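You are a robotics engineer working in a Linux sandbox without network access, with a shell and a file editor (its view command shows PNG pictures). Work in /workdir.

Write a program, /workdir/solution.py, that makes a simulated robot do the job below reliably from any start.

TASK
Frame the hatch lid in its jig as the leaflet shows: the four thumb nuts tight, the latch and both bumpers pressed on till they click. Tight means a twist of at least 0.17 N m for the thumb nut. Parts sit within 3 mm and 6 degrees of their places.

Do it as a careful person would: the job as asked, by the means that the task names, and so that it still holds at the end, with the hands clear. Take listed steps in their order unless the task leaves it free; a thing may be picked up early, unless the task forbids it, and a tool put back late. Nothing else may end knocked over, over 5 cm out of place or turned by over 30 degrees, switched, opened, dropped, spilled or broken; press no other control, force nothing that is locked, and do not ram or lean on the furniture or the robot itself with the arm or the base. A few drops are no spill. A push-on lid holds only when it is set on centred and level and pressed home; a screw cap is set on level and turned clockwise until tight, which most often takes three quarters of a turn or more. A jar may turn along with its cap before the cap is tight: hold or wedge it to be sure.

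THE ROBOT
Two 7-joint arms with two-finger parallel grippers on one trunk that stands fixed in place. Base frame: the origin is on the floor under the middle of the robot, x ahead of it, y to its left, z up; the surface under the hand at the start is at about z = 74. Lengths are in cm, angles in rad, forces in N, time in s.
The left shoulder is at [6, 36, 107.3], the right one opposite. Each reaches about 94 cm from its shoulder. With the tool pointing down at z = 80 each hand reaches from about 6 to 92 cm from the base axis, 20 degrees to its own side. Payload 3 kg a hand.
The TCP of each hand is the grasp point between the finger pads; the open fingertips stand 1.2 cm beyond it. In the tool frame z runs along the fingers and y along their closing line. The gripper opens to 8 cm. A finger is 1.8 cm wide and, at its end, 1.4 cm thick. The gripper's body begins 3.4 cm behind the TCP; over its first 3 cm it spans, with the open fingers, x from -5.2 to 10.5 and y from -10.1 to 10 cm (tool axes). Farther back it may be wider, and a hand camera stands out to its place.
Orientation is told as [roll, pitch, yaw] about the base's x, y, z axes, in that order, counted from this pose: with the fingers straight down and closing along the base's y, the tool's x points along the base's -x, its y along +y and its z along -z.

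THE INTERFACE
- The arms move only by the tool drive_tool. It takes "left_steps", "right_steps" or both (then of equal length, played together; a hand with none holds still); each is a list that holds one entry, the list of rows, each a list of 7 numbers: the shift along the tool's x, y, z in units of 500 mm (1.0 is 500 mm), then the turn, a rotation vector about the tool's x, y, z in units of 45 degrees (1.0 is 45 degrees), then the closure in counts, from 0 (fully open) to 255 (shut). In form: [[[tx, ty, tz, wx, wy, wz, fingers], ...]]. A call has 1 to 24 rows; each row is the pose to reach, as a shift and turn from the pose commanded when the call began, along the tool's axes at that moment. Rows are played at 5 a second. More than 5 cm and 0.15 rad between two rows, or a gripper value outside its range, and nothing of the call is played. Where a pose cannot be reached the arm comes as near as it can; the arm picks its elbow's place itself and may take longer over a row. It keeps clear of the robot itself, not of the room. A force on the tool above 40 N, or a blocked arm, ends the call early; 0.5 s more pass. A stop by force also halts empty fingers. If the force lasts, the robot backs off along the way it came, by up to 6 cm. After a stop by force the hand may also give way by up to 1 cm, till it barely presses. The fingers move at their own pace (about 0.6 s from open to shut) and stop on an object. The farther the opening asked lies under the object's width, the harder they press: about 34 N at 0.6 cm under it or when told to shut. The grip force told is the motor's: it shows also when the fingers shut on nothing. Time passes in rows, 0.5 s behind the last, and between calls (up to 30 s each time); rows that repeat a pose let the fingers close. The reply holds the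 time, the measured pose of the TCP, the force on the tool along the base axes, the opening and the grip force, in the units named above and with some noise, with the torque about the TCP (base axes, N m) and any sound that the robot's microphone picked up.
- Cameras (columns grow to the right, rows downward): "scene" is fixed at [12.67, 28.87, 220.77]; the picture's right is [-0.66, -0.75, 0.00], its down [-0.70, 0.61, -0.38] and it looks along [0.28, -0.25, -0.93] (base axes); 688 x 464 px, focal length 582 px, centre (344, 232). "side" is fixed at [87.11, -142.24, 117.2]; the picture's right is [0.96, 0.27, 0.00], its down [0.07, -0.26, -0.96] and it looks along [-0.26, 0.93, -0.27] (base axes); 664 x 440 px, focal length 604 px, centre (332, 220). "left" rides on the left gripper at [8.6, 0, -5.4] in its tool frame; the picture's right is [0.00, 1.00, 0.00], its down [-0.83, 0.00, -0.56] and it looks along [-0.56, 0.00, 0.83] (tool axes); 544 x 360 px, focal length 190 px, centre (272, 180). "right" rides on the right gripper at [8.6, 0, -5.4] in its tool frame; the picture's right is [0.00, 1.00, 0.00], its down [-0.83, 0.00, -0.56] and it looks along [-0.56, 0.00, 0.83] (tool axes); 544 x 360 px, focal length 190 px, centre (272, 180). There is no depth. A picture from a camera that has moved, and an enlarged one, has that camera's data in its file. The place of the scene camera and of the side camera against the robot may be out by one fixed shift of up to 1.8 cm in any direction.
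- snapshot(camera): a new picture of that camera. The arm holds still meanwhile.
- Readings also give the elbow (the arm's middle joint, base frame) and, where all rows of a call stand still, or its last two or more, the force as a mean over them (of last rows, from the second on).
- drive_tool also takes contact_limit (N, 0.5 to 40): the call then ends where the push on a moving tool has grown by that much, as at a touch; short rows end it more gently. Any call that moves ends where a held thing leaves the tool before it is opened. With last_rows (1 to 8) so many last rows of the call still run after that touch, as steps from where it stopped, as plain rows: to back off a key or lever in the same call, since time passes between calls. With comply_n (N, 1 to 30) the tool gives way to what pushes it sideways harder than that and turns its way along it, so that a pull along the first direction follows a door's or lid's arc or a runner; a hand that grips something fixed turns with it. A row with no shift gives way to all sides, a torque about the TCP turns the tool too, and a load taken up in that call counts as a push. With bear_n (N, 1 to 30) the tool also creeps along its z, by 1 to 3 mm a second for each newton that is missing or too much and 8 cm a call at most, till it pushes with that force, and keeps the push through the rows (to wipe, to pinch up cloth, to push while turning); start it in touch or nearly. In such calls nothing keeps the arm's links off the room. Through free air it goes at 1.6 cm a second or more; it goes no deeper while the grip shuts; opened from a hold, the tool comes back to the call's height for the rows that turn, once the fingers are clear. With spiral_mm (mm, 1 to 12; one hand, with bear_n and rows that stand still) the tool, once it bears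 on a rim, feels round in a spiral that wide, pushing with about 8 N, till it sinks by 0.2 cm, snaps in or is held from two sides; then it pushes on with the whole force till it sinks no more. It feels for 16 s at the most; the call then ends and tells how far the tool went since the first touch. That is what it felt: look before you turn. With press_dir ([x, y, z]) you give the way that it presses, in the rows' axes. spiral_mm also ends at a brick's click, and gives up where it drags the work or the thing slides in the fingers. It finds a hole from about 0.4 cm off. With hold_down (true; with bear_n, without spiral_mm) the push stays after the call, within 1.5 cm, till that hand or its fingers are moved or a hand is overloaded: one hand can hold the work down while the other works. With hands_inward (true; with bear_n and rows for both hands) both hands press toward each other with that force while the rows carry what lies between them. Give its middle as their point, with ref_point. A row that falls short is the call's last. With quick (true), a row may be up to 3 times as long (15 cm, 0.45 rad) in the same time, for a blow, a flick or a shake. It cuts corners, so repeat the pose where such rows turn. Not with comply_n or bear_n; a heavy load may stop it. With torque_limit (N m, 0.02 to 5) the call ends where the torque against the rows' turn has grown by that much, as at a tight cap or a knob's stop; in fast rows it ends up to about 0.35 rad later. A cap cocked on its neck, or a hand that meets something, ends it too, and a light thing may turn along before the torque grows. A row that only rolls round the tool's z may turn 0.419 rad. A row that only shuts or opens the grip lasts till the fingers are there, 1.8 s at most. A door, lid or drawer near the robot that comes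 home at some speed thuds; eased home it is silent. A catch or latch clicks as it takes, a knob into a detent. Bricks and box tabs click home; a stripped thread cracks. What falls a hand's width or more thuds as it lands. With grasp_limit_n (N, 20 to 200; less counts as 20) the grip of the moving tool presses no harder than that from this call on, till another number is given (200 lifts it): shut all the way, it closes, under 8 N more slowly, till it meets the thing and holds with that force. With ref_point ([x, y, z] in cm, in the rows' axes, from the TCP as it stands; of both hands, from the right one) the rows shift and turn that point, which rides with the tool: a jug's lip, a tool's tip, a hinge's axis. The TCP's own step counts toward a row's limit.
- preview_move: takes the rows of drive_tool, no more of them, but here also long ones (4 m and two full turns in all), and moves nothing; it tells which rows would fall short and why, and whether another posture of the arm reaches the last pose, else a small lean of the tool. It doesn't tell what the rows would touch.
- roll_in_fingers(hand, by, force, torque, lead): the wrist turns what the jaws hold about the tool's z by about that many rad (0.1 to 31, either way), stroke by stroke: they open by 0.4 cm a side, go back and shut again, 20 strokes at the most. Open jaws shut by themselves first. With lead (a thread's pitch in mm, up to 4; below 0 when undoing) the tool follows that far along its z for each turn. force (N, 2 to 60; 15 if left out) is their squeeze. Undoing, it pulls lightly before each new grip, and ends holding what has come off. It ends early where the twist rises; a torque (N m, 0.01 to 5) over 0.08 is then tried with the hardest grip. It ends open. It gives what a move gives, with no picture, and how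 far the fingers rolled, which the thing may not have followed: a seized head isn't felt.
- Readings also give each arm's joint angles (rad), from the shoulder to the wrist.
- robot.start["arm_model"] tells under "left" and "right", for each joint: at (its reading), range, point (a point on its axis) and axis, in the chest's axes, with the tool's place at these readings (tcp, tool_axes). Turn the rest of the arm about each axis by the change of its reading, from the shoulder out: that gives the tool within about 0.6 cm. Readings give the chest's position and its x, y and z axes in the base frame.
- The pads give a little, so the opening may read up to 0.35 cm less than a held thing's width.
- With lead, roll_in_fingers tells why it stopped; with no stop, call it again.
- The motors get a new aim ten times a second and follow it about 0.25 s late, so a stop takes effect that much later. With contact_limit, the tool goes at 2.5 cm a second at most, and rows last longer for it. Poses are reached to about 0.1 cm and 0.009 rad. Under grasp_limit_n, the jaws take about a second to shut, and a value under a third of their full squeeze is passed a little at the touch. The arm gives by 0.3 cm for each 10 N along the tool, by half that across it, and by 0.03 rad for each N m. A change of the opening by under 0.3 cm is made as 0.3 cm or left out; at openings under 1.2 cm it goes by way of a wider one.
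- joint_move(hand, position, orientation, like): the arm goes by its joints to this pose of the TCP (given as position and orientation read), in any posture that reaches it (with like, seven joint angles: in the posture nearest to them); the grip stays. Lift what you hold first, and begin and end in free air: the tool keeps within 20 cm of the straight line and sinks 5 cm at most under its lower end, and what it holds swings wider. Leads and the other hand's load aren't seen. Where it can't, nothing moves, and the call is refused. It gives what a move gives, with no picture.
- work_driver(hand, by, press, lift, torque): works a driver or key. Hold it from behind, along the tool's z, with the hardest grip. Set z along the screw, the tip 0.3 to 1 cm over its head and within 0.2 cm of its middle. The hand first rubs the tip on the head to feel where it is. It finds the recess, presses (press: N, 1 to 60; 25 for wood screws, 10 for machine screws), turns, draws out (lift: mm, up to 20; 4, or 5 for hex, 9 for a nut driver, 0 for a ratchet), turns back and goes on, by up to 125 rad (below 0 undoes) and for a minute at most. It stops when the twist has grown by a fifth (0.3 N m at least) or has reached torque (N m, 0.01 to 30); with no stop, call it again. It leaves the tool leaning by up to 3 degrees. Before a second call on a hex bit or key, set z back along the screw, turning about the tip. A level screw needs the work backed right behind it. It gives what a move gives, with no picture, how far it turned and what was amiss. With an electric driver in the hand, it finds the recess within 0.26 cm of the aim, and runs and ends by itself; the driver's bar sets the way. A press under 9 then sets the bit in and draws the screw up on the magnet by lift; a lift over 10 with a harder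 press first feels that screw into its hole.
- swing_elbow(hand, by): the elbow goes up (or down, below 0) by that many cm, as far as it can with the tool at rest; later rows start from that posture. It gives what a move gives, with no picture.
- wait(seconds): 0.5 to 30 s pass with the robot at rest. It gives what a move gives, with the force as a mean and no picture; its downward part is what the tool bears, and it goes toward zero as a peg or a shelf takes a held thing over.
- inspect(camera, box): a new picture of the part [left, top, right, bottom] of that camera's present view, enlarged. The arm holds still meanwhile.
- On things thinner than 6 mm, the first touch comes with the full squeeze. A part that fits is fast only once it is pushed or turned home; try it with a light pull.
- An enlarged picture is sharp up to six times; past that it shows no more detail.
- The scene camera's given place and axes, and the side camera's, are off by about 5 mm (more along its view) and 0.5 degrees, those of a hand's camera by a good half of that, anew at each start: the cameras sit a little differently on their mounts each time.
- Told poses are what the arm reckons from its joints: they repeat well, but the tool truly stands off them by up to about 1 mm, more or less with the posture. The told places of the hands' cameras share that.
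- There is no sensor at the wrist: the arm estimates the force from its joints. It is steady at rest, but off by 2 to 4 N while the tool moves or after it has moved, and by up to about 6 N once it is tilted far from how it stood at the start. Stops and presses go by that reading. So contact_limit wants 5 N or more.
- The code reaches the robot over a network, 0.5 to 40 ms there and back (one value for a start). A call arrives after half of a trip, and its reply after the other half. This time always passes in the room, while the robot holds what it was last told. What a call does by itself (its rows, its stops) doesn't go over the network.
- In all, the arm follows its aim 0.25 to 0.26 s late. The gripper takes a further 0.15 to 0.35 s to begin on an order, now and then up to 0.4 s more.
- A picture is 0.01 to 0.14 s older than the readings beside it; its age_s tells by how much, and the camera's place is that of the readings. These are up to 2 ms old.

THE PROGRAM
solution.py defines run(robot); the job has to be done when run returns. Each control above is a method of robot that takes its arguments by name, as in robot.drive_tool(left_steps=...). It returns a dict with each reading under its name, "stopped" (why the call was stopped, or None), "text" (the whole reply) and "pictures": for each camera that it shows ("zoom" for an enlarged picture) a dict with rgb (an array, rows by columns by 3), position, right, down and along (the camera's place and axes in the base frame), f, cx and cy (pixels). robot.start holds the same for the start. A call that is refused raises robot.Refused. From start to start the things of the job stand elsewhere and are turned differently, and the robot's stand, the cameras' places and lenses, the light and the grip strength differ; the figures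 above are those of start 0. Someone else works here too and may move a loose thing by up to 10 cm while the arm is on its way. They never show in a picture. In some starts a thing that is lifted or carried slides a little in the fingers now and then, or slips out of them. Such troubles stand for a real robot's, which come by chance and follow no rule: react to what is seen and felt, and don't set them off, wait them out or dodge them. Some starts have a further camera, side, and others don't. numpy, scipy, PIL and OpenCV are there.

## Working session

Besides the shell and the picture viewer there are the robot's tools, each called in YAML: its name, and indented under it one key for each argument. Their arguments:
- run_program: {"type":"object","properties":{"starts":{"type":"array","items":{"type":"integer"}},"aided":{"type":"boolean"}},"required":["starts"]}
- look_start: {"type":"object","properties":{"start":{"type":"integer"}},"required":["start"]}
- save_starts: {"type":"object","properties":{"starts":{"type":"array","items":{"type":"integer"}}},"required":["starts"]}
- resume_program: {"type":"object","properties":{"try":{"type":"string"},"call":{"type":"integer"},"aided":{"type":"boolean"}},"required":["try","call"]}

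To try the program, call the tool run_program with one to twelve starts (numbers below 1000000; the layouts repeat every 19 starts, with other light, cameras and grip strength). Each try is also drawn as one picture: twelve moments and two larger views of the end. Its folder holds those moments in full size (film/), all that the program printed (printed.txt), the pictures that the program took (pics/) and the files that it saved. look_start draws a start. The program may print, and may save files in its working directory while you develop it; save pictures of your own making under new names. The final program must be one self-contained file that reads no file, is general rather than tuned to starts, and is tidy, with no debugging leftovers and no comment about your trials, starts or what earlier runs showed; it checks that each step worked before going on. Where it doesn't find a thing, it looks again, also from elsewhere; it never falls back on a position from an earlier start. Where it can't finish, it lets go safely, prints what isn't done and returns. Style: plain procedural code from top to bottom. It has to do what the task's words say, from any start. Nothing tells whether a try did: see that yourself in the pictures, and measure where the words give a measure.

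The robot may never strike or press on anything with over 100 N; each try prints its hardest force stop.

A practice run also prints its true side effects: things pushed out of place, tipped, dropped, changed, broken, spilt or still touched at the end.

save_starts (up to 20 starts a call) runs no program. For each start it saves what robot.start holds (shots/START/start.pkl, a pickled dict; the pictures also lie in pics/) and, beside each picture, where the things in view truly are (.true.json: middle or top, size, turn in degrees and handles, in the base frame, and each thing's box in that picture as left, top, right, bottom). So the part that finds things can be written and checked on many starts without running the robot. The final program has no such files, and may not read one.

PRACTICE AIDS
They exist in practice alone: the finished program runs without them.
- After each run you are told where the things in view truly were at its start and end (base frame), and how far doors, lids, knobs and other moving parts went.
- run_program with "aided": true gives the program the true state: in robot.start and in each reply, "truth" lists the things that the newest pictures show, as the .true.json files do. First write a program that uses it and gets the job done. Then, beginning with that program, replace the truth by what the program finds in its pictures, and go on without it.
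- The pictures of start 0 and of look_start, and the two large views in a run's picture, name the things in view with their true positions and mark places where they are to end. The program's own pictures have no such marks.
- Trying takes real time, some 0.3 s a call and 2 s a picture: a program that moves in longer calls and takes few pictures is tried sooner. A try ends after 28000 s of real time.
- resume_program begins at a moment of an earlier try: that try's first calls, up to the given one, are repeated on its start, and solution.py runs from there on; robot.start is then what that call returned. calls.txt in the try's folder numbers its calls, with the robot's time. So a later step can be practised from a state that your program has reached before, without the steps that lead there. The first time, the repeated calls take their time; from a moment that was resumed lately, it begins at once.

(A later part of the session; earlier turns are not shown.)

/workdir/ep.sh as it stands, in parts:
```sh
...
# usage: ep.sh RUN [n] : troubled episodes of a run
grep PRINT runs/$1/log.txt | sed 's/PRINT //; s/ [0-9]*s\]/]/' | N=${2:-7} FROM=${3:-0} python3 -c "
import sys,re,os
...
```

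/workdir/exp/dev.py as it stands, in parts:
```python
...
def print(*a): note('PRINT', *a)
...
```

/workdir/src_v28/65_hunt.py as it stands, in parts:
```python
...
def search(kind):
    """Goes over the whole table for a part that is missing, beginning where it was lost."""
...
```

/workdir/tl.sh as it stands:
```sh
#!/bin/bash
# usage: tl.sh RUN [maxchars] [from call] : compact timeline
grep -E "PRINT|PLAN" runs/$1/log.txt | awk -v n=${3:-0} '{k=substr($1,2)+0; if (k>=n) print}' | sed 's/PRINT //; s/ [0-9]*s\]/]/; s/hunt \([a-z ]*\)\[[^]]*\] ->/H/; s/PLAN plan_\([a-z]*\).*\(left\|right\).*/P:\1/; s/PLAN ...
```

```bash
cd /workdir; for s in 73 74 75 84 85 86; do echo "== $s: $(grep -c DROP runs/030_start$s/log.txt) drops; $(grep -h 'GAVE' runs/030_start$s/log.txt | sed 's/ [0-9]*s\] PRINT GAVE UP/]/' | tr '\n' ' ')"; done; grep -l leant runs/030*/log.txt
cat > gu.sh <<'E'
#!/bin/bash
# usage: gu.sh RUN [chars] : timeline from the last drop before each give-up
for n in $(awk '/DROP|slipped|fitted: /{k=substr($1,2)} /GAVE UP|stopped: /{print k}' runs/$1/log.txt); do ./tl.sh $1 ${2:-700} $n; done
E
chmod +x gu.sh; for s in 73 74 75 84 86; do ./gu.sh 030_start$s 900; done
```

```text
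== 73: 12 drops; [896] the gusset took too many tries 
== 74: 15 drops; [1793] the bumper took too many tries 
== 75: 11 drops; [1213] the bumper took too many tries 
== 84: 9 drops; [1379] the bumper took too many tries 
== 85: 12 drops; 
== 86: 14 drops; [2548] the bumper took too many tries 
runs/030_start86/log.txt
[691] fitted: gusset|[691] P:rake|[715] H [70.0, 57.63, 73.95, -0.0, -0.01, 1.12] 1.03|[715] P:rake|[740] H [63.76, 59.52, 73.94, 0.0, -0.0, 0.94] 1.05|[740] P:rake|[764] H [63.74, 59.51, 73.94, 0.0, -0.0, 0.94] 1.06|[764] P:rake|[785] H [63.75, 59.51, 73.95, 0.0, -0.0, 0.94] 1.06|[785] P:rake|[806] H [64.4, 60.85, 73.85, 0.0, -0.01, 1.14] 1.06|[806] P:rake|[827] H [64.4, 60.81, 73.92, 0.0, -0.0, 1.14] 1.07|[827] P:rake|[848] H [64.42, 60.85, 73.86, 0.0, -0.01, 1.14] 1.07|[848] P:rake|[869] H [61.53, 61.24, 73.89, 0.0, -0.01, 0.91] 1.05|[869] P:rake|[890] H [61.52, 61.27, 73.86, 0.01, -0.0, 0.91] 1.03|[890] P:rake|[896] no hand gets round the place|[896] no hand gets round the place|[896] no hand gets round the place|[896] no hand gets round the place|[896] no hand gets round the place|[896] no hand gets round the place|[896] no hand gets round the place|[896] no hand gets round the plac

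[1340] DROP bumper|[1357] H [47.13, 6.52, 74.27, 0.15, 0.86, 1.0] 0.43|[1373] H [47.77, 6.86, 75.23, -3.04, -0.0, -3.14] 0.45|[1389] H [60.59, 12.59, 75.98, -3.12, 1.47, 1.48] 0.46|[1404] H [47.55, 6.64, 74.39, -0.12, 0.59, -0.52] 0.47|[1421] H [58.46, 29.96, 75.11, -0.17, 0.62, 2.5] 0.41|[1437] H [58.54, 30.05, 75.48, 1.21, 1.44, 1.21] 0.43|[1456] H [47.36, 7.28, 73.88, 0.63, -0.62, -0.23] 0.54|[1456] P:righting|[1489] H [47.13, 29.5, 74.04, 0.34, 0.6, 1.71] 0.51|[1489] P:righting|[1515] H [46.31, 31.43, 74.15, 0.08, 0.25, 1.65] 0.54|[1515] P:righting|[1541] H [48.78, 33.05, 75.15, -3.1, -0.44, -3.08] 0.5|[1559] H [48.1, 33.36, 74.34, 0.16, 0.24, -0.3] 0.53|[1559] P:righting|[1591] H [48.33, 33.37, 75.31, -2.58, -0.13, 3.13] 0.51|[1591] P:righting|[1621] H [48.69, 33.19, 75.38, 3.05, 0.12, 3.14] 0.53|[1621] P:righting|[1624] the fingers met something at the bumper|[1641] H [48.94, 33.15

[1024] DROP bumper|[1041] H [55.43, -8.0, 75.04, 0.0, 0.01, -0.0] 0.7|[1041] C[-0.09, -0.09, 1.66, -3.14, 0.14, -2.36] to [52.2, -5.0, -0.4] True|[1043] the bumper is not where it was|[1060] H [55.42, -8.0, 75.03, 0.01, 0.01, 0.0] 0.71|[1060] C[-0.09, -0.09, 1.66, -3.14, 0.14, -2.36] to [52.2, -5.0, -0.4] True|[1062] the bumper is not where it was|[1080] H [55.44, -8.0, 75.05, 0.01, 0.0, -0.01] 0.69|[1080] C[-0.09, -0.09, 1.66, -3.14, 0.14, -2.36] to [52.2, -5.0, -0.4] True|[1082] the bumper is not where it was|[1100] H [55.44, -8.02, 75.04, -0.0, 0.01, 0.0] 0.7|[1100] C[-0.09, -0.09, 1.66, -3.14, 0.14, -2.36] to [52.2, -5.0, -0.4] True|[1102] the bumper is not where it was|[1120] H [55.43, -8.0, 75.06, 0.0, 0.01, -0.02] 0.69|[1120] C[-0.09, -0.09, 1.66, -3.14, 0.14, -2.36] to [52.2, -5.0, -0.4] True|[1122] the bumper is not where it was|[1139] H [55.45, -7.99, 75.04, 0.01, 0.0, 0.0] 0.7

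[1180] DROP bumper|[1197] H [39.87, -7.3, 74.96, 0.01, 0.0, -0.0] 0.74|[1197] P:rake|[1218] H [39.35, -7.49, 76.07, 3.11, 0.05, 3.14] 0.65|[1218] P:|[1218] P:no rake|[1218] no way was found to get at the bumper|[1236] H [39.36, -7.52, 74.95, -0.02, 0.01, -0.0] 0.73|[1236] P:rake|[1239] the bumper is not where it was|[1256] H [39.38, -7.52, 74.96, -0.01, 0.01, -0.0] 0.74|[1256] P:rake|[1278] H [38.82, -6.97, 74.96, -0.0, 0.0, -0.0] 0.68|[1278] P:no rake|[1278] no way was found to get at the bumper|[1294] H [38.8, -6.97, 74.95, -0.0, 0.01, -0.0] 0.72|[1294] P:no rake|[1294] no way was found to get at the bumper|[1310] H [38.81, -6.97, 74.95, -0.0, 0.01, -0.0] 0.72|[1310] P:no rake|[1310] no way was found to get at the bumper|[1327] H [38.81, -6.97, 74.97, 0.0, 0.01, -0.03] 0.7|[1327] P:no rake|[1327] no way was found to get at the bumper|[1344] H [38.81, -6.97, 74.95, 0.0, 0.01, -0.03] 0.7

[1340] DROP bumper|[1358] H [59.19, -7.15, 76.81, 2.98, 1.51, 1.32] 0.31|[1374] H [57.11, -15.07, 77.1, 0.88, 0.52, 1.16] 0.35|[1391] H [58.53, -13.87, 76.53, -0.2, 0.56, -1.3] 0.35|[1407] H [57.43, -5.79, 77.16, -2.9, 1.35, 1.72] 0.34|[1422] H [72.23, -18.58, 76.22, 0.59, 0.44, 2.57] 0.35|[1438] H [54.51, -20.08, 75.56, -3.13, 1.37, -3.11] 0.39|[1457] H [71.77, 9.6, 74.97, 0.33, 0.72, 0.52] 0.37|[1472] H [56.81, 9.65, 76.15, -3.13, 1.09, -0.02] 0.36|[1491] H [91.38, -18.48, 76.9, -2.92, 1.39, 2.09] 0.38|[1506] H [91.19, -22.55, 76.24, -0.01, 0.92, -0.01] 0.4|[1524] H [73.13, 10.64, 75.77, 1.1, 1.38, -0.47] 0.38|[1545] H [68.18, -33.65, 74.79, -0.1, 0.93, 2.76] 0.08|[1561] H [40.97, -39.19, 75.85, 0.85, 1.56, -1.63] 0.18|[1580] H [58.56, 11.48, 75.65, -0.16, 0.73, -1.79] 0.39|[1596] H [56.97, 11.7, 75.63, 0.17, 0.65, -1.32] 0.39|[1614] H [90.25, -33.02, 75.82, -0.1, 1.09, -0.1] 0.37|[163
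```

```bash
cd /workdir && grep -h "leant" runs/030*/log.txt | cut -c1-220; for s in 73 84 85 86; do grep -h -B1 -A1 "above 40\|over 40\|force on the tool" runs/030_start$s/log.txt | cut -c1-210 | sed "s/^/$s /" | head -8; done; grep "PLAN plan_rake gusset" runs/030_start73/log.txt | sed 's/ [0-9]*s\] PLAN plan_rake gusset/]/; s/array//g; s/  */ /g' | cut -c1-170
```

```text
[56 94s] CALL drive_tool {} row 6 (left hand): the arm was blocked {'the left forearm leant on something, up to 23 N': ''} t 65.4 [38.47, 38.07, 101.85] F [0.6, 0.5, 2.7] w 8.0
73 [1093 1783s] fit f1093_3460_see_held d [-0.016, 0.005, -0.019, -0.003, -0.031, -0.004] q 0.74 133 1
73 [1094 1790s] CALL drive_tool {} row 16 (right hand): the force on the tool passed its limit at 50 N (the readings are from after the stop) {} t 1528.1 [72.84, -10.3, 81.55] F [-1.1, -2.6, -0.2] w 3.96
73 [1094 1790s]  move fly r err [-12.841, -15.309, -0.604, 0.07, -0.011, 0.175] F [-1.1, -2.6, -0.2] w 3.96 STOP
73 --
73 [1144 1901s] fit f1144_3613_see_held d [-0.008, 0.0, 0.006, -0.001, -0.002, 0.0] q 0.68 47 1
73 [1146 1908s] CALL drive_tool {} row 2 (right hand): the force on the tool passed its limit at 63 N (the readings are from after the stop) {} t 1606.7 [58.12, -8.98, 80.21] F [-0.8, 0.4, -1.8] w 1.37
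73 [1147 1908s] PRINT DROP bumper
84 [585 947s]  settle 0.017 0
84 [586 949s] CALL drive_tool {'contact_limit': 9} row 8 (right hand): the force on the tool passed its limit at 46 N (the readings are from after the stop) {} t 798.3 [34.56, -24.38, 76.5] F [0.1, -0.4, -0.3] w 0
84 [586 949s]  move push r err [-0.02, 0.025, -0.226, 0.002, 0.002, -0.001] F [0.1, -0.4, -0.3] w 0.0 STOP
85 [1213 1917s] fit f1213_3122_see_held d [-0.031, 0.006, 0.019, 0.0, -0.002, -0.0] q 0.67 46 1
85 [1215 1927s] CALL drive_tool {} row 2 (right hand): the force on the tool passed its limit at 54 N (the readings are from after the stop) {} t 1615.5 [58.15, -3.95, 80.26] F [0.8, -0.2, 1.0] w 1.36
85 [1216 1927s] PRINT DROP bumper
86 [324 473s] fit f0324_631_see_loose d [0.007, -0.027, 0.036, 0.0, -0.0, -0.003] q 0.76 154 1
86 [327 476s] CALL drive_tool {} row 1 (right hand): the force on the tool passed its limit at 40 N (the readings are from after the stop) {} t 424.3 [80.17, -19.66, 76.38] F [-1.0, 0.6, -0.1] w 1.46
86 [330 477s] fit f0330_632_see_held d [-0.248, -0.0, 0.169, -0.001, 0.018, 0.007] q 0.59 66 2
[691] [76.47, 56.6, 73.97, -0.0, 0.0, 1.26] left (([80.44, 58.64, 75.62, 3.14, -0.7 , 1.26]), ([72.7, 57.9, 75.6]))
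[715] [70.0, 57.63, 73.97, 0.0, 0.0, 1.12] left (([74.3 , 59.32, 75.59, -3.14, 0.45, -2.02]), ([66.5, 59.7, 75.6]))
[740] [63.76, 59.52, 73.97, 0.0, 0.0, 0.94] left (([65.88, 57.08, 75.59, 3.14, -0.45, 0.94]), ([61.2, 58.2, 75.6]))
[764] [63.74, 59.51, 73.97, 0.0, 0.0, 0.94] left (([66. , 57.26, 75.48, -3.14, 0.2 , -2.2 ]), ([62.3, 58.1, 75.5]))
[785] [63.75, 59.51, 73.97, 0.0, 0.0, 0.94] left (([62.01, 56.69, 75.32, 3.14, 0. , -1.42]), ([66.1, 59.1, 75.3]))
[806] [64.4, 60.85, 73.97, 0.0, 0.0, 1.14] left (([67.07, 59.1 , 75.48, -3.14, 0.2 , -2. ]), ([62.3, 59.3, 75.5]))
[827] [64.4, 60.81, 73.97, 0.0, 0.0, 1.14] left (([67.06, 59.06, 75.48, -3.14, 0.2 , -2. ]), ([62.3, 59.2, 75.5]))
[848] [64.42, 60.85, 73.97, 0.0, 0.0, 1.14] left (([67.6 , 60.21, 75.59, -3.14, 0.45, -2. ]), ([62.8, 60.4, 75.6]))
[869] [61.53, 61.24, 73.97, 0.0, 0.0, 0.91] left (([59.72, 58.43, 75.62, -3. , 0.14, -1.44]), ([62.2, 59.8, 75.6]))
[890] [61.52, 61.27, 73.97, 0.0, 0.0, 0.91] left (([59.71, 58.46, 75.62, -3. , 0.14, -1.43]), ([63. , 60.3, 75.6]))
```

```bash
cd /workdir && python3 lookat.py 030_start74:1357:47.3:6.9:4 030_start75:1041:55.4:-8:5 030_start84:1294:38.8:-7:5
```

```text
(no output)
```

View /tmp/m.png

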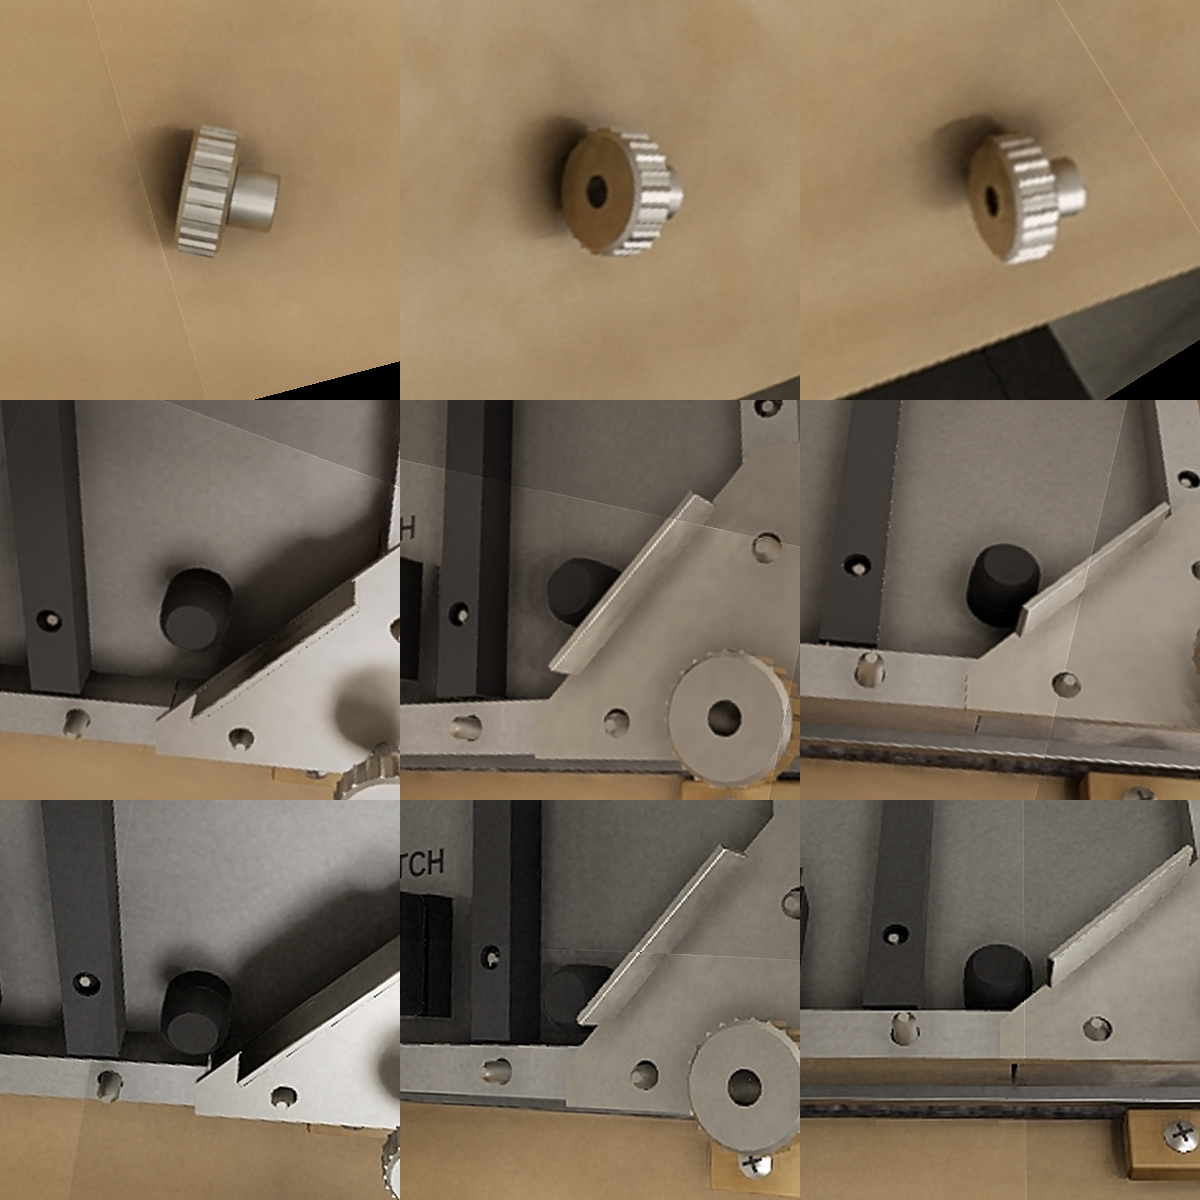

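```bash
cd /workdir
sed -n '/^\[4[0-9] /,/^\[60 /p' runs/030_start86/log.txt | grep -v " fit " | cut -c1-170 | head; python3 - <<'E'
import glob,re,pickle
for d in sorted(glob.glob('runs/029*')+glob.glob('runs/030*')):
    st=pickle.load(open(sorted(glob.glob(d+'/state*.pkl'))[0],'rb'))
    E=[(eval(re.search(r'ELBOW (\[.*?\])',l).group(1)),l.split()[0],l.split('] [')[-1].strip()) for l in open(d+'/log.txt') if 'ELBOW' in l]
    E.sort(key=lambda e:-e[0][1])
    print(d[5:],st['wall'],len(E),E[:1])
E
python3 - <<'E'
import pickle,glob
s=pickle.load(open(sorted(glob.glob('/workdir/shots/*/start.pkl'))[0],'rb'))
m=s['arm_model']['left']; print({k:m[k] for k in m}); print(s['left_joint angles'])
E
```

```text
029_start103 62.75 1 [([1.49, 43.52, 138.78], '[45', '40.63, 35.05, 105.32]')]
029_start104 72.75 4 [([24.58, 45.61, 132.42], '[255', '56.41, 42.03, 79.95]')]
029_start105 57.75 3 [([-7.22, 47.12, 135.0], '[56', '37.98, 38.12, 101.92]')]
029_start92 67.75 30 [([24.69, 52.9, 127.99], '[545', '56.79, 58.82, 75.96]')]
029_start93 77.75 6 [([28.2, 45.31, 129.4], '[101', '54.12, 62.25, 76.29]')]
029_start94 63.0 1 [([-7.2, 46.5, 135.3], '[56', '38.07, 37.98, 101.88]')]
029_start95 57.75 1 [([-7.31, 45.3, 135.59], '[55', '38.03, 38.01, 101.89]')]
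029_start99 62.75 4 [([-7.29, 44.39, 135.89], '[56', '37.99, 38.04, 101.91]')]
030_start73 67.75 66 [([28.31, 49.9, 126.69], '[747', '61.19, 58.21, 75.56]')]
030_start74 77.75 43 [([20.59, 59.62, 124.51], '[1213', '47.42, 32.97, 75.9]')]
030_start75 62.75 2 [([-7.2, 46.08, 135.4], '[785', '38.01, 37.99, 102.08]')]
030_start84 62.75 0 []
030_start85 72.75 5 [([-7.1, 47.2, 135.0], '[315', '38.01, 38.01, 102.01]')]
030_start86 57.75 20 [([-6.59, 48.01, 134.9], '[57', '38.46, 38.05, 101.87]')]
{'at': [0.44349, 0.00925, 0.08255, 2.25689, -0.0007, 0.87528, 0.52691], 'range': [[-2.86234, 2.86234], [-1.72788, 1.72788], [-2.86234, 2.86234], [0.10472, 3.03687], [-2.86234, 2.86234], [-0.57596, 3.12414], [-3.64774, 2.07694]], 'point': [[6.0, 36.0, 0.0], [6.0, 36.0, 0.0], [6.26, 35.88, 31.6], [13.4, 31.73, 31.52], [43.46, 14.26, 13.26], [43.46, 14.26, 13.26], [51.07, 9.83, 2.56]], 'axis': [[0.0, 0.0, -1.0], [0.4291, 0.9032, 0.0], [-0.0083, 0.0039, -1.0], [0.5022, 0.8648, -0.0008], [-0.6638, 0.386, 0.6406], [0.5026, 0.8645, -0.0002], [-0.0001, 0.0003, 1.0]], 'slides': [False, False, False, False, False, False, False], 'tcp': [51.07, 9.83, -7.44], 'tool_axes': [[-1.0, -0.0003, -0.0001], [-0.0003, 1.0, -0.0003], [0.0001, -0.0003, -1.0]]}
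[0.443, 0.009, 0.082, 2.257, 0.0, 0.874, 0.527]
```

```bash
cd /workdir && ls && wc -l src/* && cat build.sh
```

```text
__pycache__
build.sh
cal0.pkl
cal1.pkl
ep.sh
exp
g0.py
g1.py
g2.py
g3.py
g4.py
g5.py
g6.py
gu.sh
lg.sh
lib0.py
lidfree.pkl
lookat.py
mont.py
off.py
pics
runs
shots
show.py
solution.py
src
src_v17
src_v21
src_v22
src_v23
src_v28
start0
sub.py
t_a.py
t_b.py
t_bump.py
t_cal.py
t_det.py
t_elb.py
t_h2.py
t_held.py
t_hunt.py
t_id.py
t_leaf.py
t_nut.py
t_plan.py
t_rake.py
t_rel.py
t_stat.py
t_true.py
t_x.py
tl.sh
   69 src/10_head.py
   60 src/20_build.py
  177 src/25_shapes.py
  141 src/30_fit.py
  200 src/40_motion.py
  166 src/50_map.py
  131 src/55_room.py
  119 src/60_survey.py
  211 src/65_hunt.py
  243 src/70_plan.py
  260 src/80_handle.py
  164 src/90_job.py
 1941 total
#!/bin/bash
# usage: build.sh [extra files appended after src]
cd /workdir; cat src/*.py "$@" > solution.py; python3 -m py_compile solution.py
```

```bash
cd /workdir && cat src/10_head* src/40_motion* src/55_room*
```

```text
"""Frames the hatch lid in its jig, in the order of the leaflet.

The hand cameras do all the seeing: edge models of the parts and of the lid are
fitted to their pictures, on the table, in the fingers and in place.
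Lengths are in cm, angles in rad, forces in N. A pose is a 4 x 4 matrix.
"""
import itertools

import cv2
import numpy as np
from scipy import ndimage
from scipy.optimize import least_squares
from scipy.spatial import ConvexHull
from scipy.spatial.transform import Rotation

PI = np.pi


# ------------------------------------------------------------------ poses

def frame(x=0.0, y=0.0, z=0.0, yaw=0.0):
    c, s = np.cos(yaw), np.sin(yaw)
    return np.array([[c, -s, 0, x], [s, c, 0, y], [0, 0, 1, z], [0, 0, 0, 1.0]])


def nudge(step):
    """The pose that shifts by step[:3] and turns by the rotation vector step[3:]."""
    pose = np.eye(4)
    pose[:3, :3] = Rotation.from_rotvec(np.array(step[3:6], float)).as_matrix()
    pose[:3, 3] = step[:3]
    return pose


def inverse(pose):
    out = np.eye(4)
    out[:3, :3] = pose[:3, :3].T
    out[:3, 3] = -pose[:3, :3].T @ pose[:3, 3]
    return out


def between(a, b):
    """The shift and the turn that lead from pose a to pose b, in a's axes."""
    step = inverse(a) @ b
    return np.r_[step[:3, 3], Rotation.from_matrix(step[:3, :3]).as_rotvec()]


def apply(pose, points):
    return np.asarray(points, float) @ pose[:3, :3].T + pose[:3, 3]


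def heading(pose):
    return np.arctan2(pose[1, 0], pose[0, 0])


def level(pose):
    return frame(*pose[:3, 3], heading(pose))


def tilt(pose):
    return float(np.arccos(np.clip(pose[2, 2], -1, 1)))


def wrap(angle):
    return (angle + PI) % (2 * PI) - PI


def length(vector):
    return float(np.linalg.norm(vector))



# ------------------------------------------------------------------ the arms

HANDS = ("left", "right")
SIDE = {"left": 1, "right": -1}
DOWN = np.diag([-1.0, 1.0, -1.0, 1.0])
TIP = 1.2                 # from the TCP to the fingertips
STRETCH = (24.0, 71.4)    # least and most distance from the shoulder to the wrist
TURN = 2.6                # most turn of the wrist from the middle of its range
state = {}


class Trouble(Exception):
    """A step did not work out."""


class Slip(Trouble):
    """The held part has left the fingers."""


def call(control, **arguments):
    """Works a control of the robot and keeps its readings."""
    reply = getattr(state["robot"], control)(**arguments)
    state["readings"].update({name: value for name, value in reply.items() if name != "pictures"})
    state["heard"] += str(reply.get("heard", ""))
    return reply


def reading(hand, name):
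    return np.array(state["readings"][f"{hand}_{name}"], float)


def tool_at(x, y, z, yaw=0.0, pitch=0.0, roll=0.0):
    pose = frame(x, y, z)
    pose[:3, :3] = Rotation.from_euler("xyz", (roll, pitch, yaw)).as_matrix()
    return pose @ DOWN


def tool(hand):
    return tool_at(*reading(hand, "position"), *reading(hand, "orientation")[::-1])


def raised(pose, height):
    return frame(z=height) @ pose


def posture(hand, poses):
    """For tool poses: the distance from the shoulder to the wrist, and the wrist's turn from its middle."""
    axis = poses[..., :3, 2]
    flange = poses[..., :3, 3] - state["shoulder"][hand] - 20.7 * axis
    out = flange * (1, 1, 0)
    out = out - axis * (out * axis).sum(-1, keepdims=True)
    out = out / np.linalg.norm(out, axis=-1, keepdims=True)
    turn = SIDE[hand] * PI / 4 - np.arctan2((out * poses[..., :3, 1]).sum(-1), -(out * poses[..., :3, 0]).sum(-1))
    return np.linalg.norm(flange - 8.8 * out, axis=-1), wrap(turn)


def to_polar(hand, pose):
    """A tool pose as radius, azimuth and height about the shoulder, and turn, pitch and roll of the wrist."""
    x, y = pose[:2, 3] - state["shoulder"][hand][:2]
    roll, pitch, yaw = Rotation.from_matrix((pose @ DOWN)[:3, :3]).as_euler("xyz")
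    azimuth = np.arctan2(y, x)
    return np.array([np.hypot(x, y), azimuth, pose[2, 3], wrap(yaw - azimuth + SIDE[hand] * PI / 4), pitch, roll])


def from_polar(hand, polar):
    radius, azimuth, z, turn, pitch, roll = polar
    x, y = state["shoulder"][hand][:2] + radius * np.array([np.cos(azimuth), np.sin(azimuth)])
    return tool_at(x, y, z, turn + azimuth - SIDE[hand] * PI / 4, pitch, roll)


def within_reach(hand, pose):
    """The pose, drawn toward the shoulder or pushed away from it until the arm reaches it with ease."""
    for _ in range(3):
        stretch = posture(hand, pose)[0]
        pose = from_polar(hand, to_polar(hand, pose) + [np.clip(stretch, STRETCH[0], STRETCH[1] - 2) - stretch, 0, 0, 0, 0, 0])
    return pose


def arc(hand, start, goal):
    """Poses that swing round the shoulder from start to goal."""
    a, b = to_polar(hand, start), to_polar(hand, goal)
    count = int(max(length(goal[:3, 3] - start[:3, 3]) / 2, length(b[3:] - a[3:]) / 0.1)) + 2
    return [within_reach(hand, from_polar(hand, polar)) for polar in np.linspace(a, b, count)[1:-1]]


def paced(poses, pace):
    """Rows along the way through the poses, at most pace cm apart, easing in and out."""
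    steps = [between(a, b) for a, b in zip(poses, poses[1:])]
    ends = np.cumsum([0] + [max(length(step[:3]) / pace, length(step[3:]) / min(0.125, 0.04 * pace), 1e-6) for step in steps])
    weights = np.ones(int(np.ceil(ends[-1])))
    if len(weights) > 2:
        weights = np.r_[0.5, weights[1:], 0.5]
    places = np.interp(np.cumsum(weights) / weights.sum() * ends[-1], ends, np.arange(len(ends)))
    return [poses[i] @ nudge(steps[i] * (place - i)) for place in places for i in [min(int(place), len(steps) - 1)]]


def play(hand, poses, **options):
    """Drives the tool through the poses, a row each; gives the last reply.

    Rows count from the commanded pose, round which the joints stick a little; state["aim"] follows it.
    """
    unit = np.array([50, 50, 50, PI / 4, PI / 4, PI / 4])
    for first in range(0, len(poses), 24):
        chunk = poses[first:first + 24]
        rows = [[*map(float, between(state["aim"][hand], pose) / unit), state["closure"][hand]] for pose in chunk]
        reply = call("drive_tool", **{f"{hand}_steps": [rows]}, **options)
        miss = between(chunk[-1], tool(hand))
        off = reply["stopped"] or "bear_n" in options or length(miss[:3]) > 0.18 or length(miss[3:]) > 0.02
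        state["aim"][hand] = tool(hand) if off else chunk[-1] @ nudge(0.35 * miss)
        if hand in state["held"] and not holds(hand, state["held"][hand]["kind"]):
            part = state["held"].pop(hand)
            part["pose"] = tool(hand) @ part["in_hand"]
            raise Slip(f"the {part['kind']} slipped out of the fingers")
        if reply["stopped"]:
            break
    return reply


def move(hand, *goals, pace=4.0, **options):
    return play(hand, paced([state["aim"][hand], *goals], pace), **options)


def settle(hand, goal, points, tolerance):
    """Creeps up on the goal until the points, which ride with the tool, are over their places; gives the miss."""
    for attempt in range(9):
        miss = np.linalg.norm((apply(tool(hand), points) - apply(goal, points)) * (1, 1, 0.3), axis=1).max()
        if miss < tolerance * (1 + 0.12 * attempt) or attempt == 8:
            return miss
        if move(hand, goal, pace=0.5, contact_limit=10)["stopped"]:
            raise Trouble(f"the {hand} hand met something")


def choose_opening(hand, opening):
    """Sets the opening that the next rows ask for."""
    state["closure"][hand] = float(np.clip(255 * (1 - opening / 8), 0, 255))


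def set_fingers(hand, opening):
    choose_opening(hand, opening)
    play(hand, [state["aim"][hand]])


def width(hand):
    return float(reading(hand, "gripper_width"))


def holds(hand, kind):
    return width(hand) > 0.3 * PINCHES[kind][0]


# ------------------------------------------------------------------ the hand cameras

def camera_pose(picture):
    pose = np.eye(4)
    pose[:3, :3] = Rotation.from_matrix(np.array([picture["right"], picture["down"], picture["along"]]).T).as_matrix()
    pose[:3, 3] = picture["position"]
    return pose


def take(hand, box):
    """An enlarged picture of a box of the hand's camera, as a view with the camera's corrected pose."""
    picture = call("inspect", camera=hand, box=[float(edge) for edge in box])["pictures"]["zoom"]
    told = camera_pose(picture)
    return dict(rgb=picture["rgb"], f=picture["f"], centre=np.array([picture["cx"], picture["cy"]]),
                camera=told @ state["mount_error"][hand], hand=[(hand_shape(width(hand)), tool(hand))])


def views_of(hand, points, zoom=1.0):
    """Views that cover the points, enlarged at least zoom times."""
    lens = state["lens"][hand]
    size = lens["size"]
    pixel, depth = project(dict(lens, camera=tool(hand) @ state["mount"][hand] @ state["mount_error"][hand]), points)
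    pixel = np.clip(pixel[depth > 1], 0, size)
    if not len(pixel):
        return []
    low, extent = pixel.min(0), np.ptp(pixel, axis=0) + 1
    tiles = np.ceil(extent / size * zoom - 0.1).clip(1).astype(int)
    box = size * np.clip((extent / tiles / size).max() * 1.06, 1 / 6, 1)
    views = []
    for tile in itertools.product(*map(range, tiles)):
        corner = np.clip(low + (np.array(tile) + 0.5) * extent / tiles - box / 2, 0, size - box)
        views.append(take(hand, [*corner, *(corner + box)]))
    return views


def begin(robot):
    start = robot.start
    state.update(robot=robot, readings={name: value for name, value in start.items() if name != "pictures"},
                 aim={}, closure={}, shoulder={}, mount={}, mount_error={}, lens={}, held={}, heard="", setbacks=0,
                 working=None, lost_at={}, table=74.0, wall=np.inf, lid=None, leaflet=None, parts=[], bare=np.zeros(MAP_SIZE, bool))
    for hand in HANDS:
        picture = start["pictures"][hand] if hand in start["pictures"] else call("snapshot", camera=hand)["pictures"][hand]
        state["aim"][hand], state["closure"][hand] = tool(hand), 0.0
        state["shoulder"][hand] = np.array(start["chest position"]) + start["arm_model"][hand]["point"][1]
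        state["mount"][hand] = inverse(tool(hand)) @ camera_pose(picture)
        state["mount_error"][hand] = np.eye(4)
        state["lens"][hand] = dict(f=picture["f"], centre=np.array([picture["cx"], picture["cy"]]),
                                   size=np.array(picture["rgb"].shape[1::-1], float))


# ------------------------------------------------------------------ keeping clear

MAP_CORNER = np.array([0.0, -100.0])
MAP_SIZE = (520, 800)


def cells(points):
    """The index of points in the maps of the whole table."""
    index = np.clip(np.rint((points[..., :2] - MAP_CORNER) / CELL).astype(int), 0, np.array(MAP_SIZE) - 1)
    return index[..., 0], index[..., 1]


def disc(radius):
    return cv2.getStructuringElement(cv2.MORPH_ELLIPSE, (2 * int(radius / CELL) + 1,) * 2)


def standing(skip=None):
    """The parts that are not in a hand, as (shape, pose)."""
    return [(SHAPES[part["kind"]], part["pose"]) for part in state["parts"]
            if part is not skip and all(part is not held for held in state["held"].values())]


def loose(kind):
    return [part for part in state["parts"] if part["kind"] == kind and "slot" not in part]


def height_maps(skip=None):
    """The height of all that is known to stand on the table: as it is, grown a little, and grown more."""
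    things = standing(skip) + [(LID, state["lid"]), (JIG, state["lid"]), (LEAFLET, state["leaflet"])]
    solids = [apply(pose, corners) for shape, pose in things if pose is not None for corners in shape["corners"]]
    top = np.full(MAP_SIZE, state["table"], np.float32)
    for corners in sorted(solids, key=lambda corners: corners[:, 2].max()):
        hull = cv2.convexHull(np.rint((corners[:, :2] - MAP_CORNER)[:, ::-1] / CELL * 16).astype(np.int32))
        cv2.fillConvexPoly(top, hull, float(corners[:, 2].max()), shift=4)
    return top, cv2.dilate(top, disc(0.5)), cv2.dilate(top, disc(1.0))


def grid(x0, x1, y0, y1, z, step):
    xs, ys = (np.linspace(a, b, int(np.ceil(abs(b - a) / step)) + 1) for a, b in ((x0, x1), (y0, y1)))
    return np.array([(x, y, z) for x in xs for y in ys])


def finger_points(opening):
    """Points on the fingers, in the tool's frame."""
    layers = ((TIP, 0, 1.4), (0.2, 1.65, 1.65), (-1.0, 2.1, 2.1), (-2.2, 3.1, 3.1))
    one = np.concatenate([grid(-0.9, 0.9, opening / 2 + a, opening / 2 + b, z, 0.36) for z, a, b in layers])
    return np.r_[one, one * (1, -1, 1)]


BODY_POINTS = np.concatenate([grid(-3.3, 3.3, -10.2, 10.2, -3.4, 1.7), grid(-5.2, -5.2, -6, 6, -3.4, 1.5),
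                              grid(5, 10.8, -2.2, 2.2, -4.2, 1.5)]
                             + [[(7 * x, 7 * y, z) for x, y in circle(1)] for z in (-10, -16, -22)])


def clearance(top, poses, points):
    """For each pose, how far its lowest point stays over the height map."""
    world = points @ np.swapaxes(poses[..., :3, :3], -1, -2) + poses[..., None, :3, 3]
    return (world[..., 2] - top[cells(world)]).min(-1)


def effort(hand, poses, opening, maps):
    """How awkward each tool pose is for the arm; endless where it can't get there or the hand has no room."""
    stretch, turn = posture(hand, poses)
    out, lean = poses[..., :2, 3] - state["shoulder"][hand][:2], poses[..., :2, 2]
    sideways = (out[..., 0] * lean[..., 1] - out[..., 1] * lean[..., 0]) / np.linalg.norm(out, axis=-1)
    spare = TURN - np.abs(turn) - 0.5 * np.abs(sideways) - 0.2 * np.linalg.norm(lean, axis=-1)
    across = -SIDE[hand] * poses[..., 1, 3]
    cost = 0.25 * np.maximum(stretch - 66, 0) + 3 * np.maximum(stretch - 70.5, 0)
    cost += 1.5 * np.maximum(0.5 - spare, 0) + 0.04 * np.maximum(across, 0)
    good = (stretch > STRETCH[0]) & (stretch < STRETCH[1]) & (spare > 0) & (across < 0.6 * poses[..., 0, 3] - 6)
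    good &= (poses[..., 1, :3] @ BODY_POINTS.T).max(-1) + poses[..., 1, 3] < state["wall"] - 1.5
    fingers, chosen = finger_points(opening), poses[good]
    cost[good] += np.where((clearance(maps[0], chosen, fingers) > 0.05) & (clearance(maps[2], chosen, BODY_POINTS) > 0.4),
                           1.5 * (clearance(maps[1], chosen, fingers) < 0.05), np.inf)
    return np.where(good, cost, np.inf)


def raise_elbow(hand):
    """Swings the elbow back up if it has wandered to the side."""
    out, elbow = (reading(hand, name) - state["shoulder"][hand] for name in ("position", "elbow"))
    if abs(out[0] * elbow[1] - out[1] * elbow[0]) > 6 * length(out[:2]):
        call("swing_elbow", hand=hand, by=30)


def untwist(hand):
    """Takes an arm whose joints have run into their ends back to the posture in which it began."""
    move(hand, raised(tool(hand), 10), pace=2.5)
    if tool(hand)[2, 3] > state["table"] + 11:
        call("joint_move", hand=hand, position=[56, 38 * SIDE[hand], float(state["table"]) + 28], orientation=[0, 0, 0],
             like=[float(angle) for angle in state["robot"].start[f"{hand}_joint angles"]])
        state["aim"][hand] = tool(hand)


def fly(hand, goal):
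    """Takes the tool to the goal, no higher over all that stands on the table than it has to go."""
    raise_elbow(hand)
    start, top, part = tool(hand), height_maps()[2], state["held"].get(hand)
    points = np.r_[finger_points(width(hand)), finger_points(8 - state["closure"][hand] * 8 / 255), BODY_POINTS]
    if part:
        points = np.r_[points, apply(part["in_hand"], SHAPES[part["kind"]]["points"])]
    if not part or part["kind"] not in ROUND:
        top = np.maximum(top, state["table"] + 2.6)    # a loose part may have been moved into the way
    way = [start, *arc(hand, start, goal), goal]
    heights = np.array([pose[2, 3] for pose in way])
    least = heights + 0.6 - clearance(top, np.array(way), points)
    least = ndimage.grey_dilation(least, structure=-1.5 * np.abs(np.arange(-12, 13)).clip(1) + 1.5, mode="nearest")
    way = [raised(pose, lift) for pose, lift in zip(way, np.maximum(least - heights, 0))]
    if move(hand, *way, goal, pace=2.5 if part else 4.2)["stopped"]:
        raise Trouble(f"the {hand} arm was held up on its way")
    if length(tool(hand)[:3, 3] - goal[:3, 3]) > 1.5:
        untwist(hand)
        raise Trouble(f"the {hand} arm fell short of its goal")
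    raise_elbow(hand)


def park(hand):
    """Folds the arm in front of its shoulder. It turns there first, as the elbow swings wide if it does both at once."""
    ahead, folded = (tool_at(x, 38 * SIDE[hand], state["table"] + 28) for x in (56, 38))
    if length(tool(hand)[:3, 3] - folded[:3, 3]) > 3:
        if abs(to_polar(hand, tool(hand))[1]) > 0.1 or tool(hand)[0, 3] > 50:
            fly(hand, ahead)
        call("swing_elbow", hand=hand, by=30)
        fly(hand, folded)


def travel(hand, goal):
    """Gets the other arm out of the way and takes the tool to the goal."""
    park(HANDS[1 - HANDS.index(hand)])
    fly(hand, goal)
```

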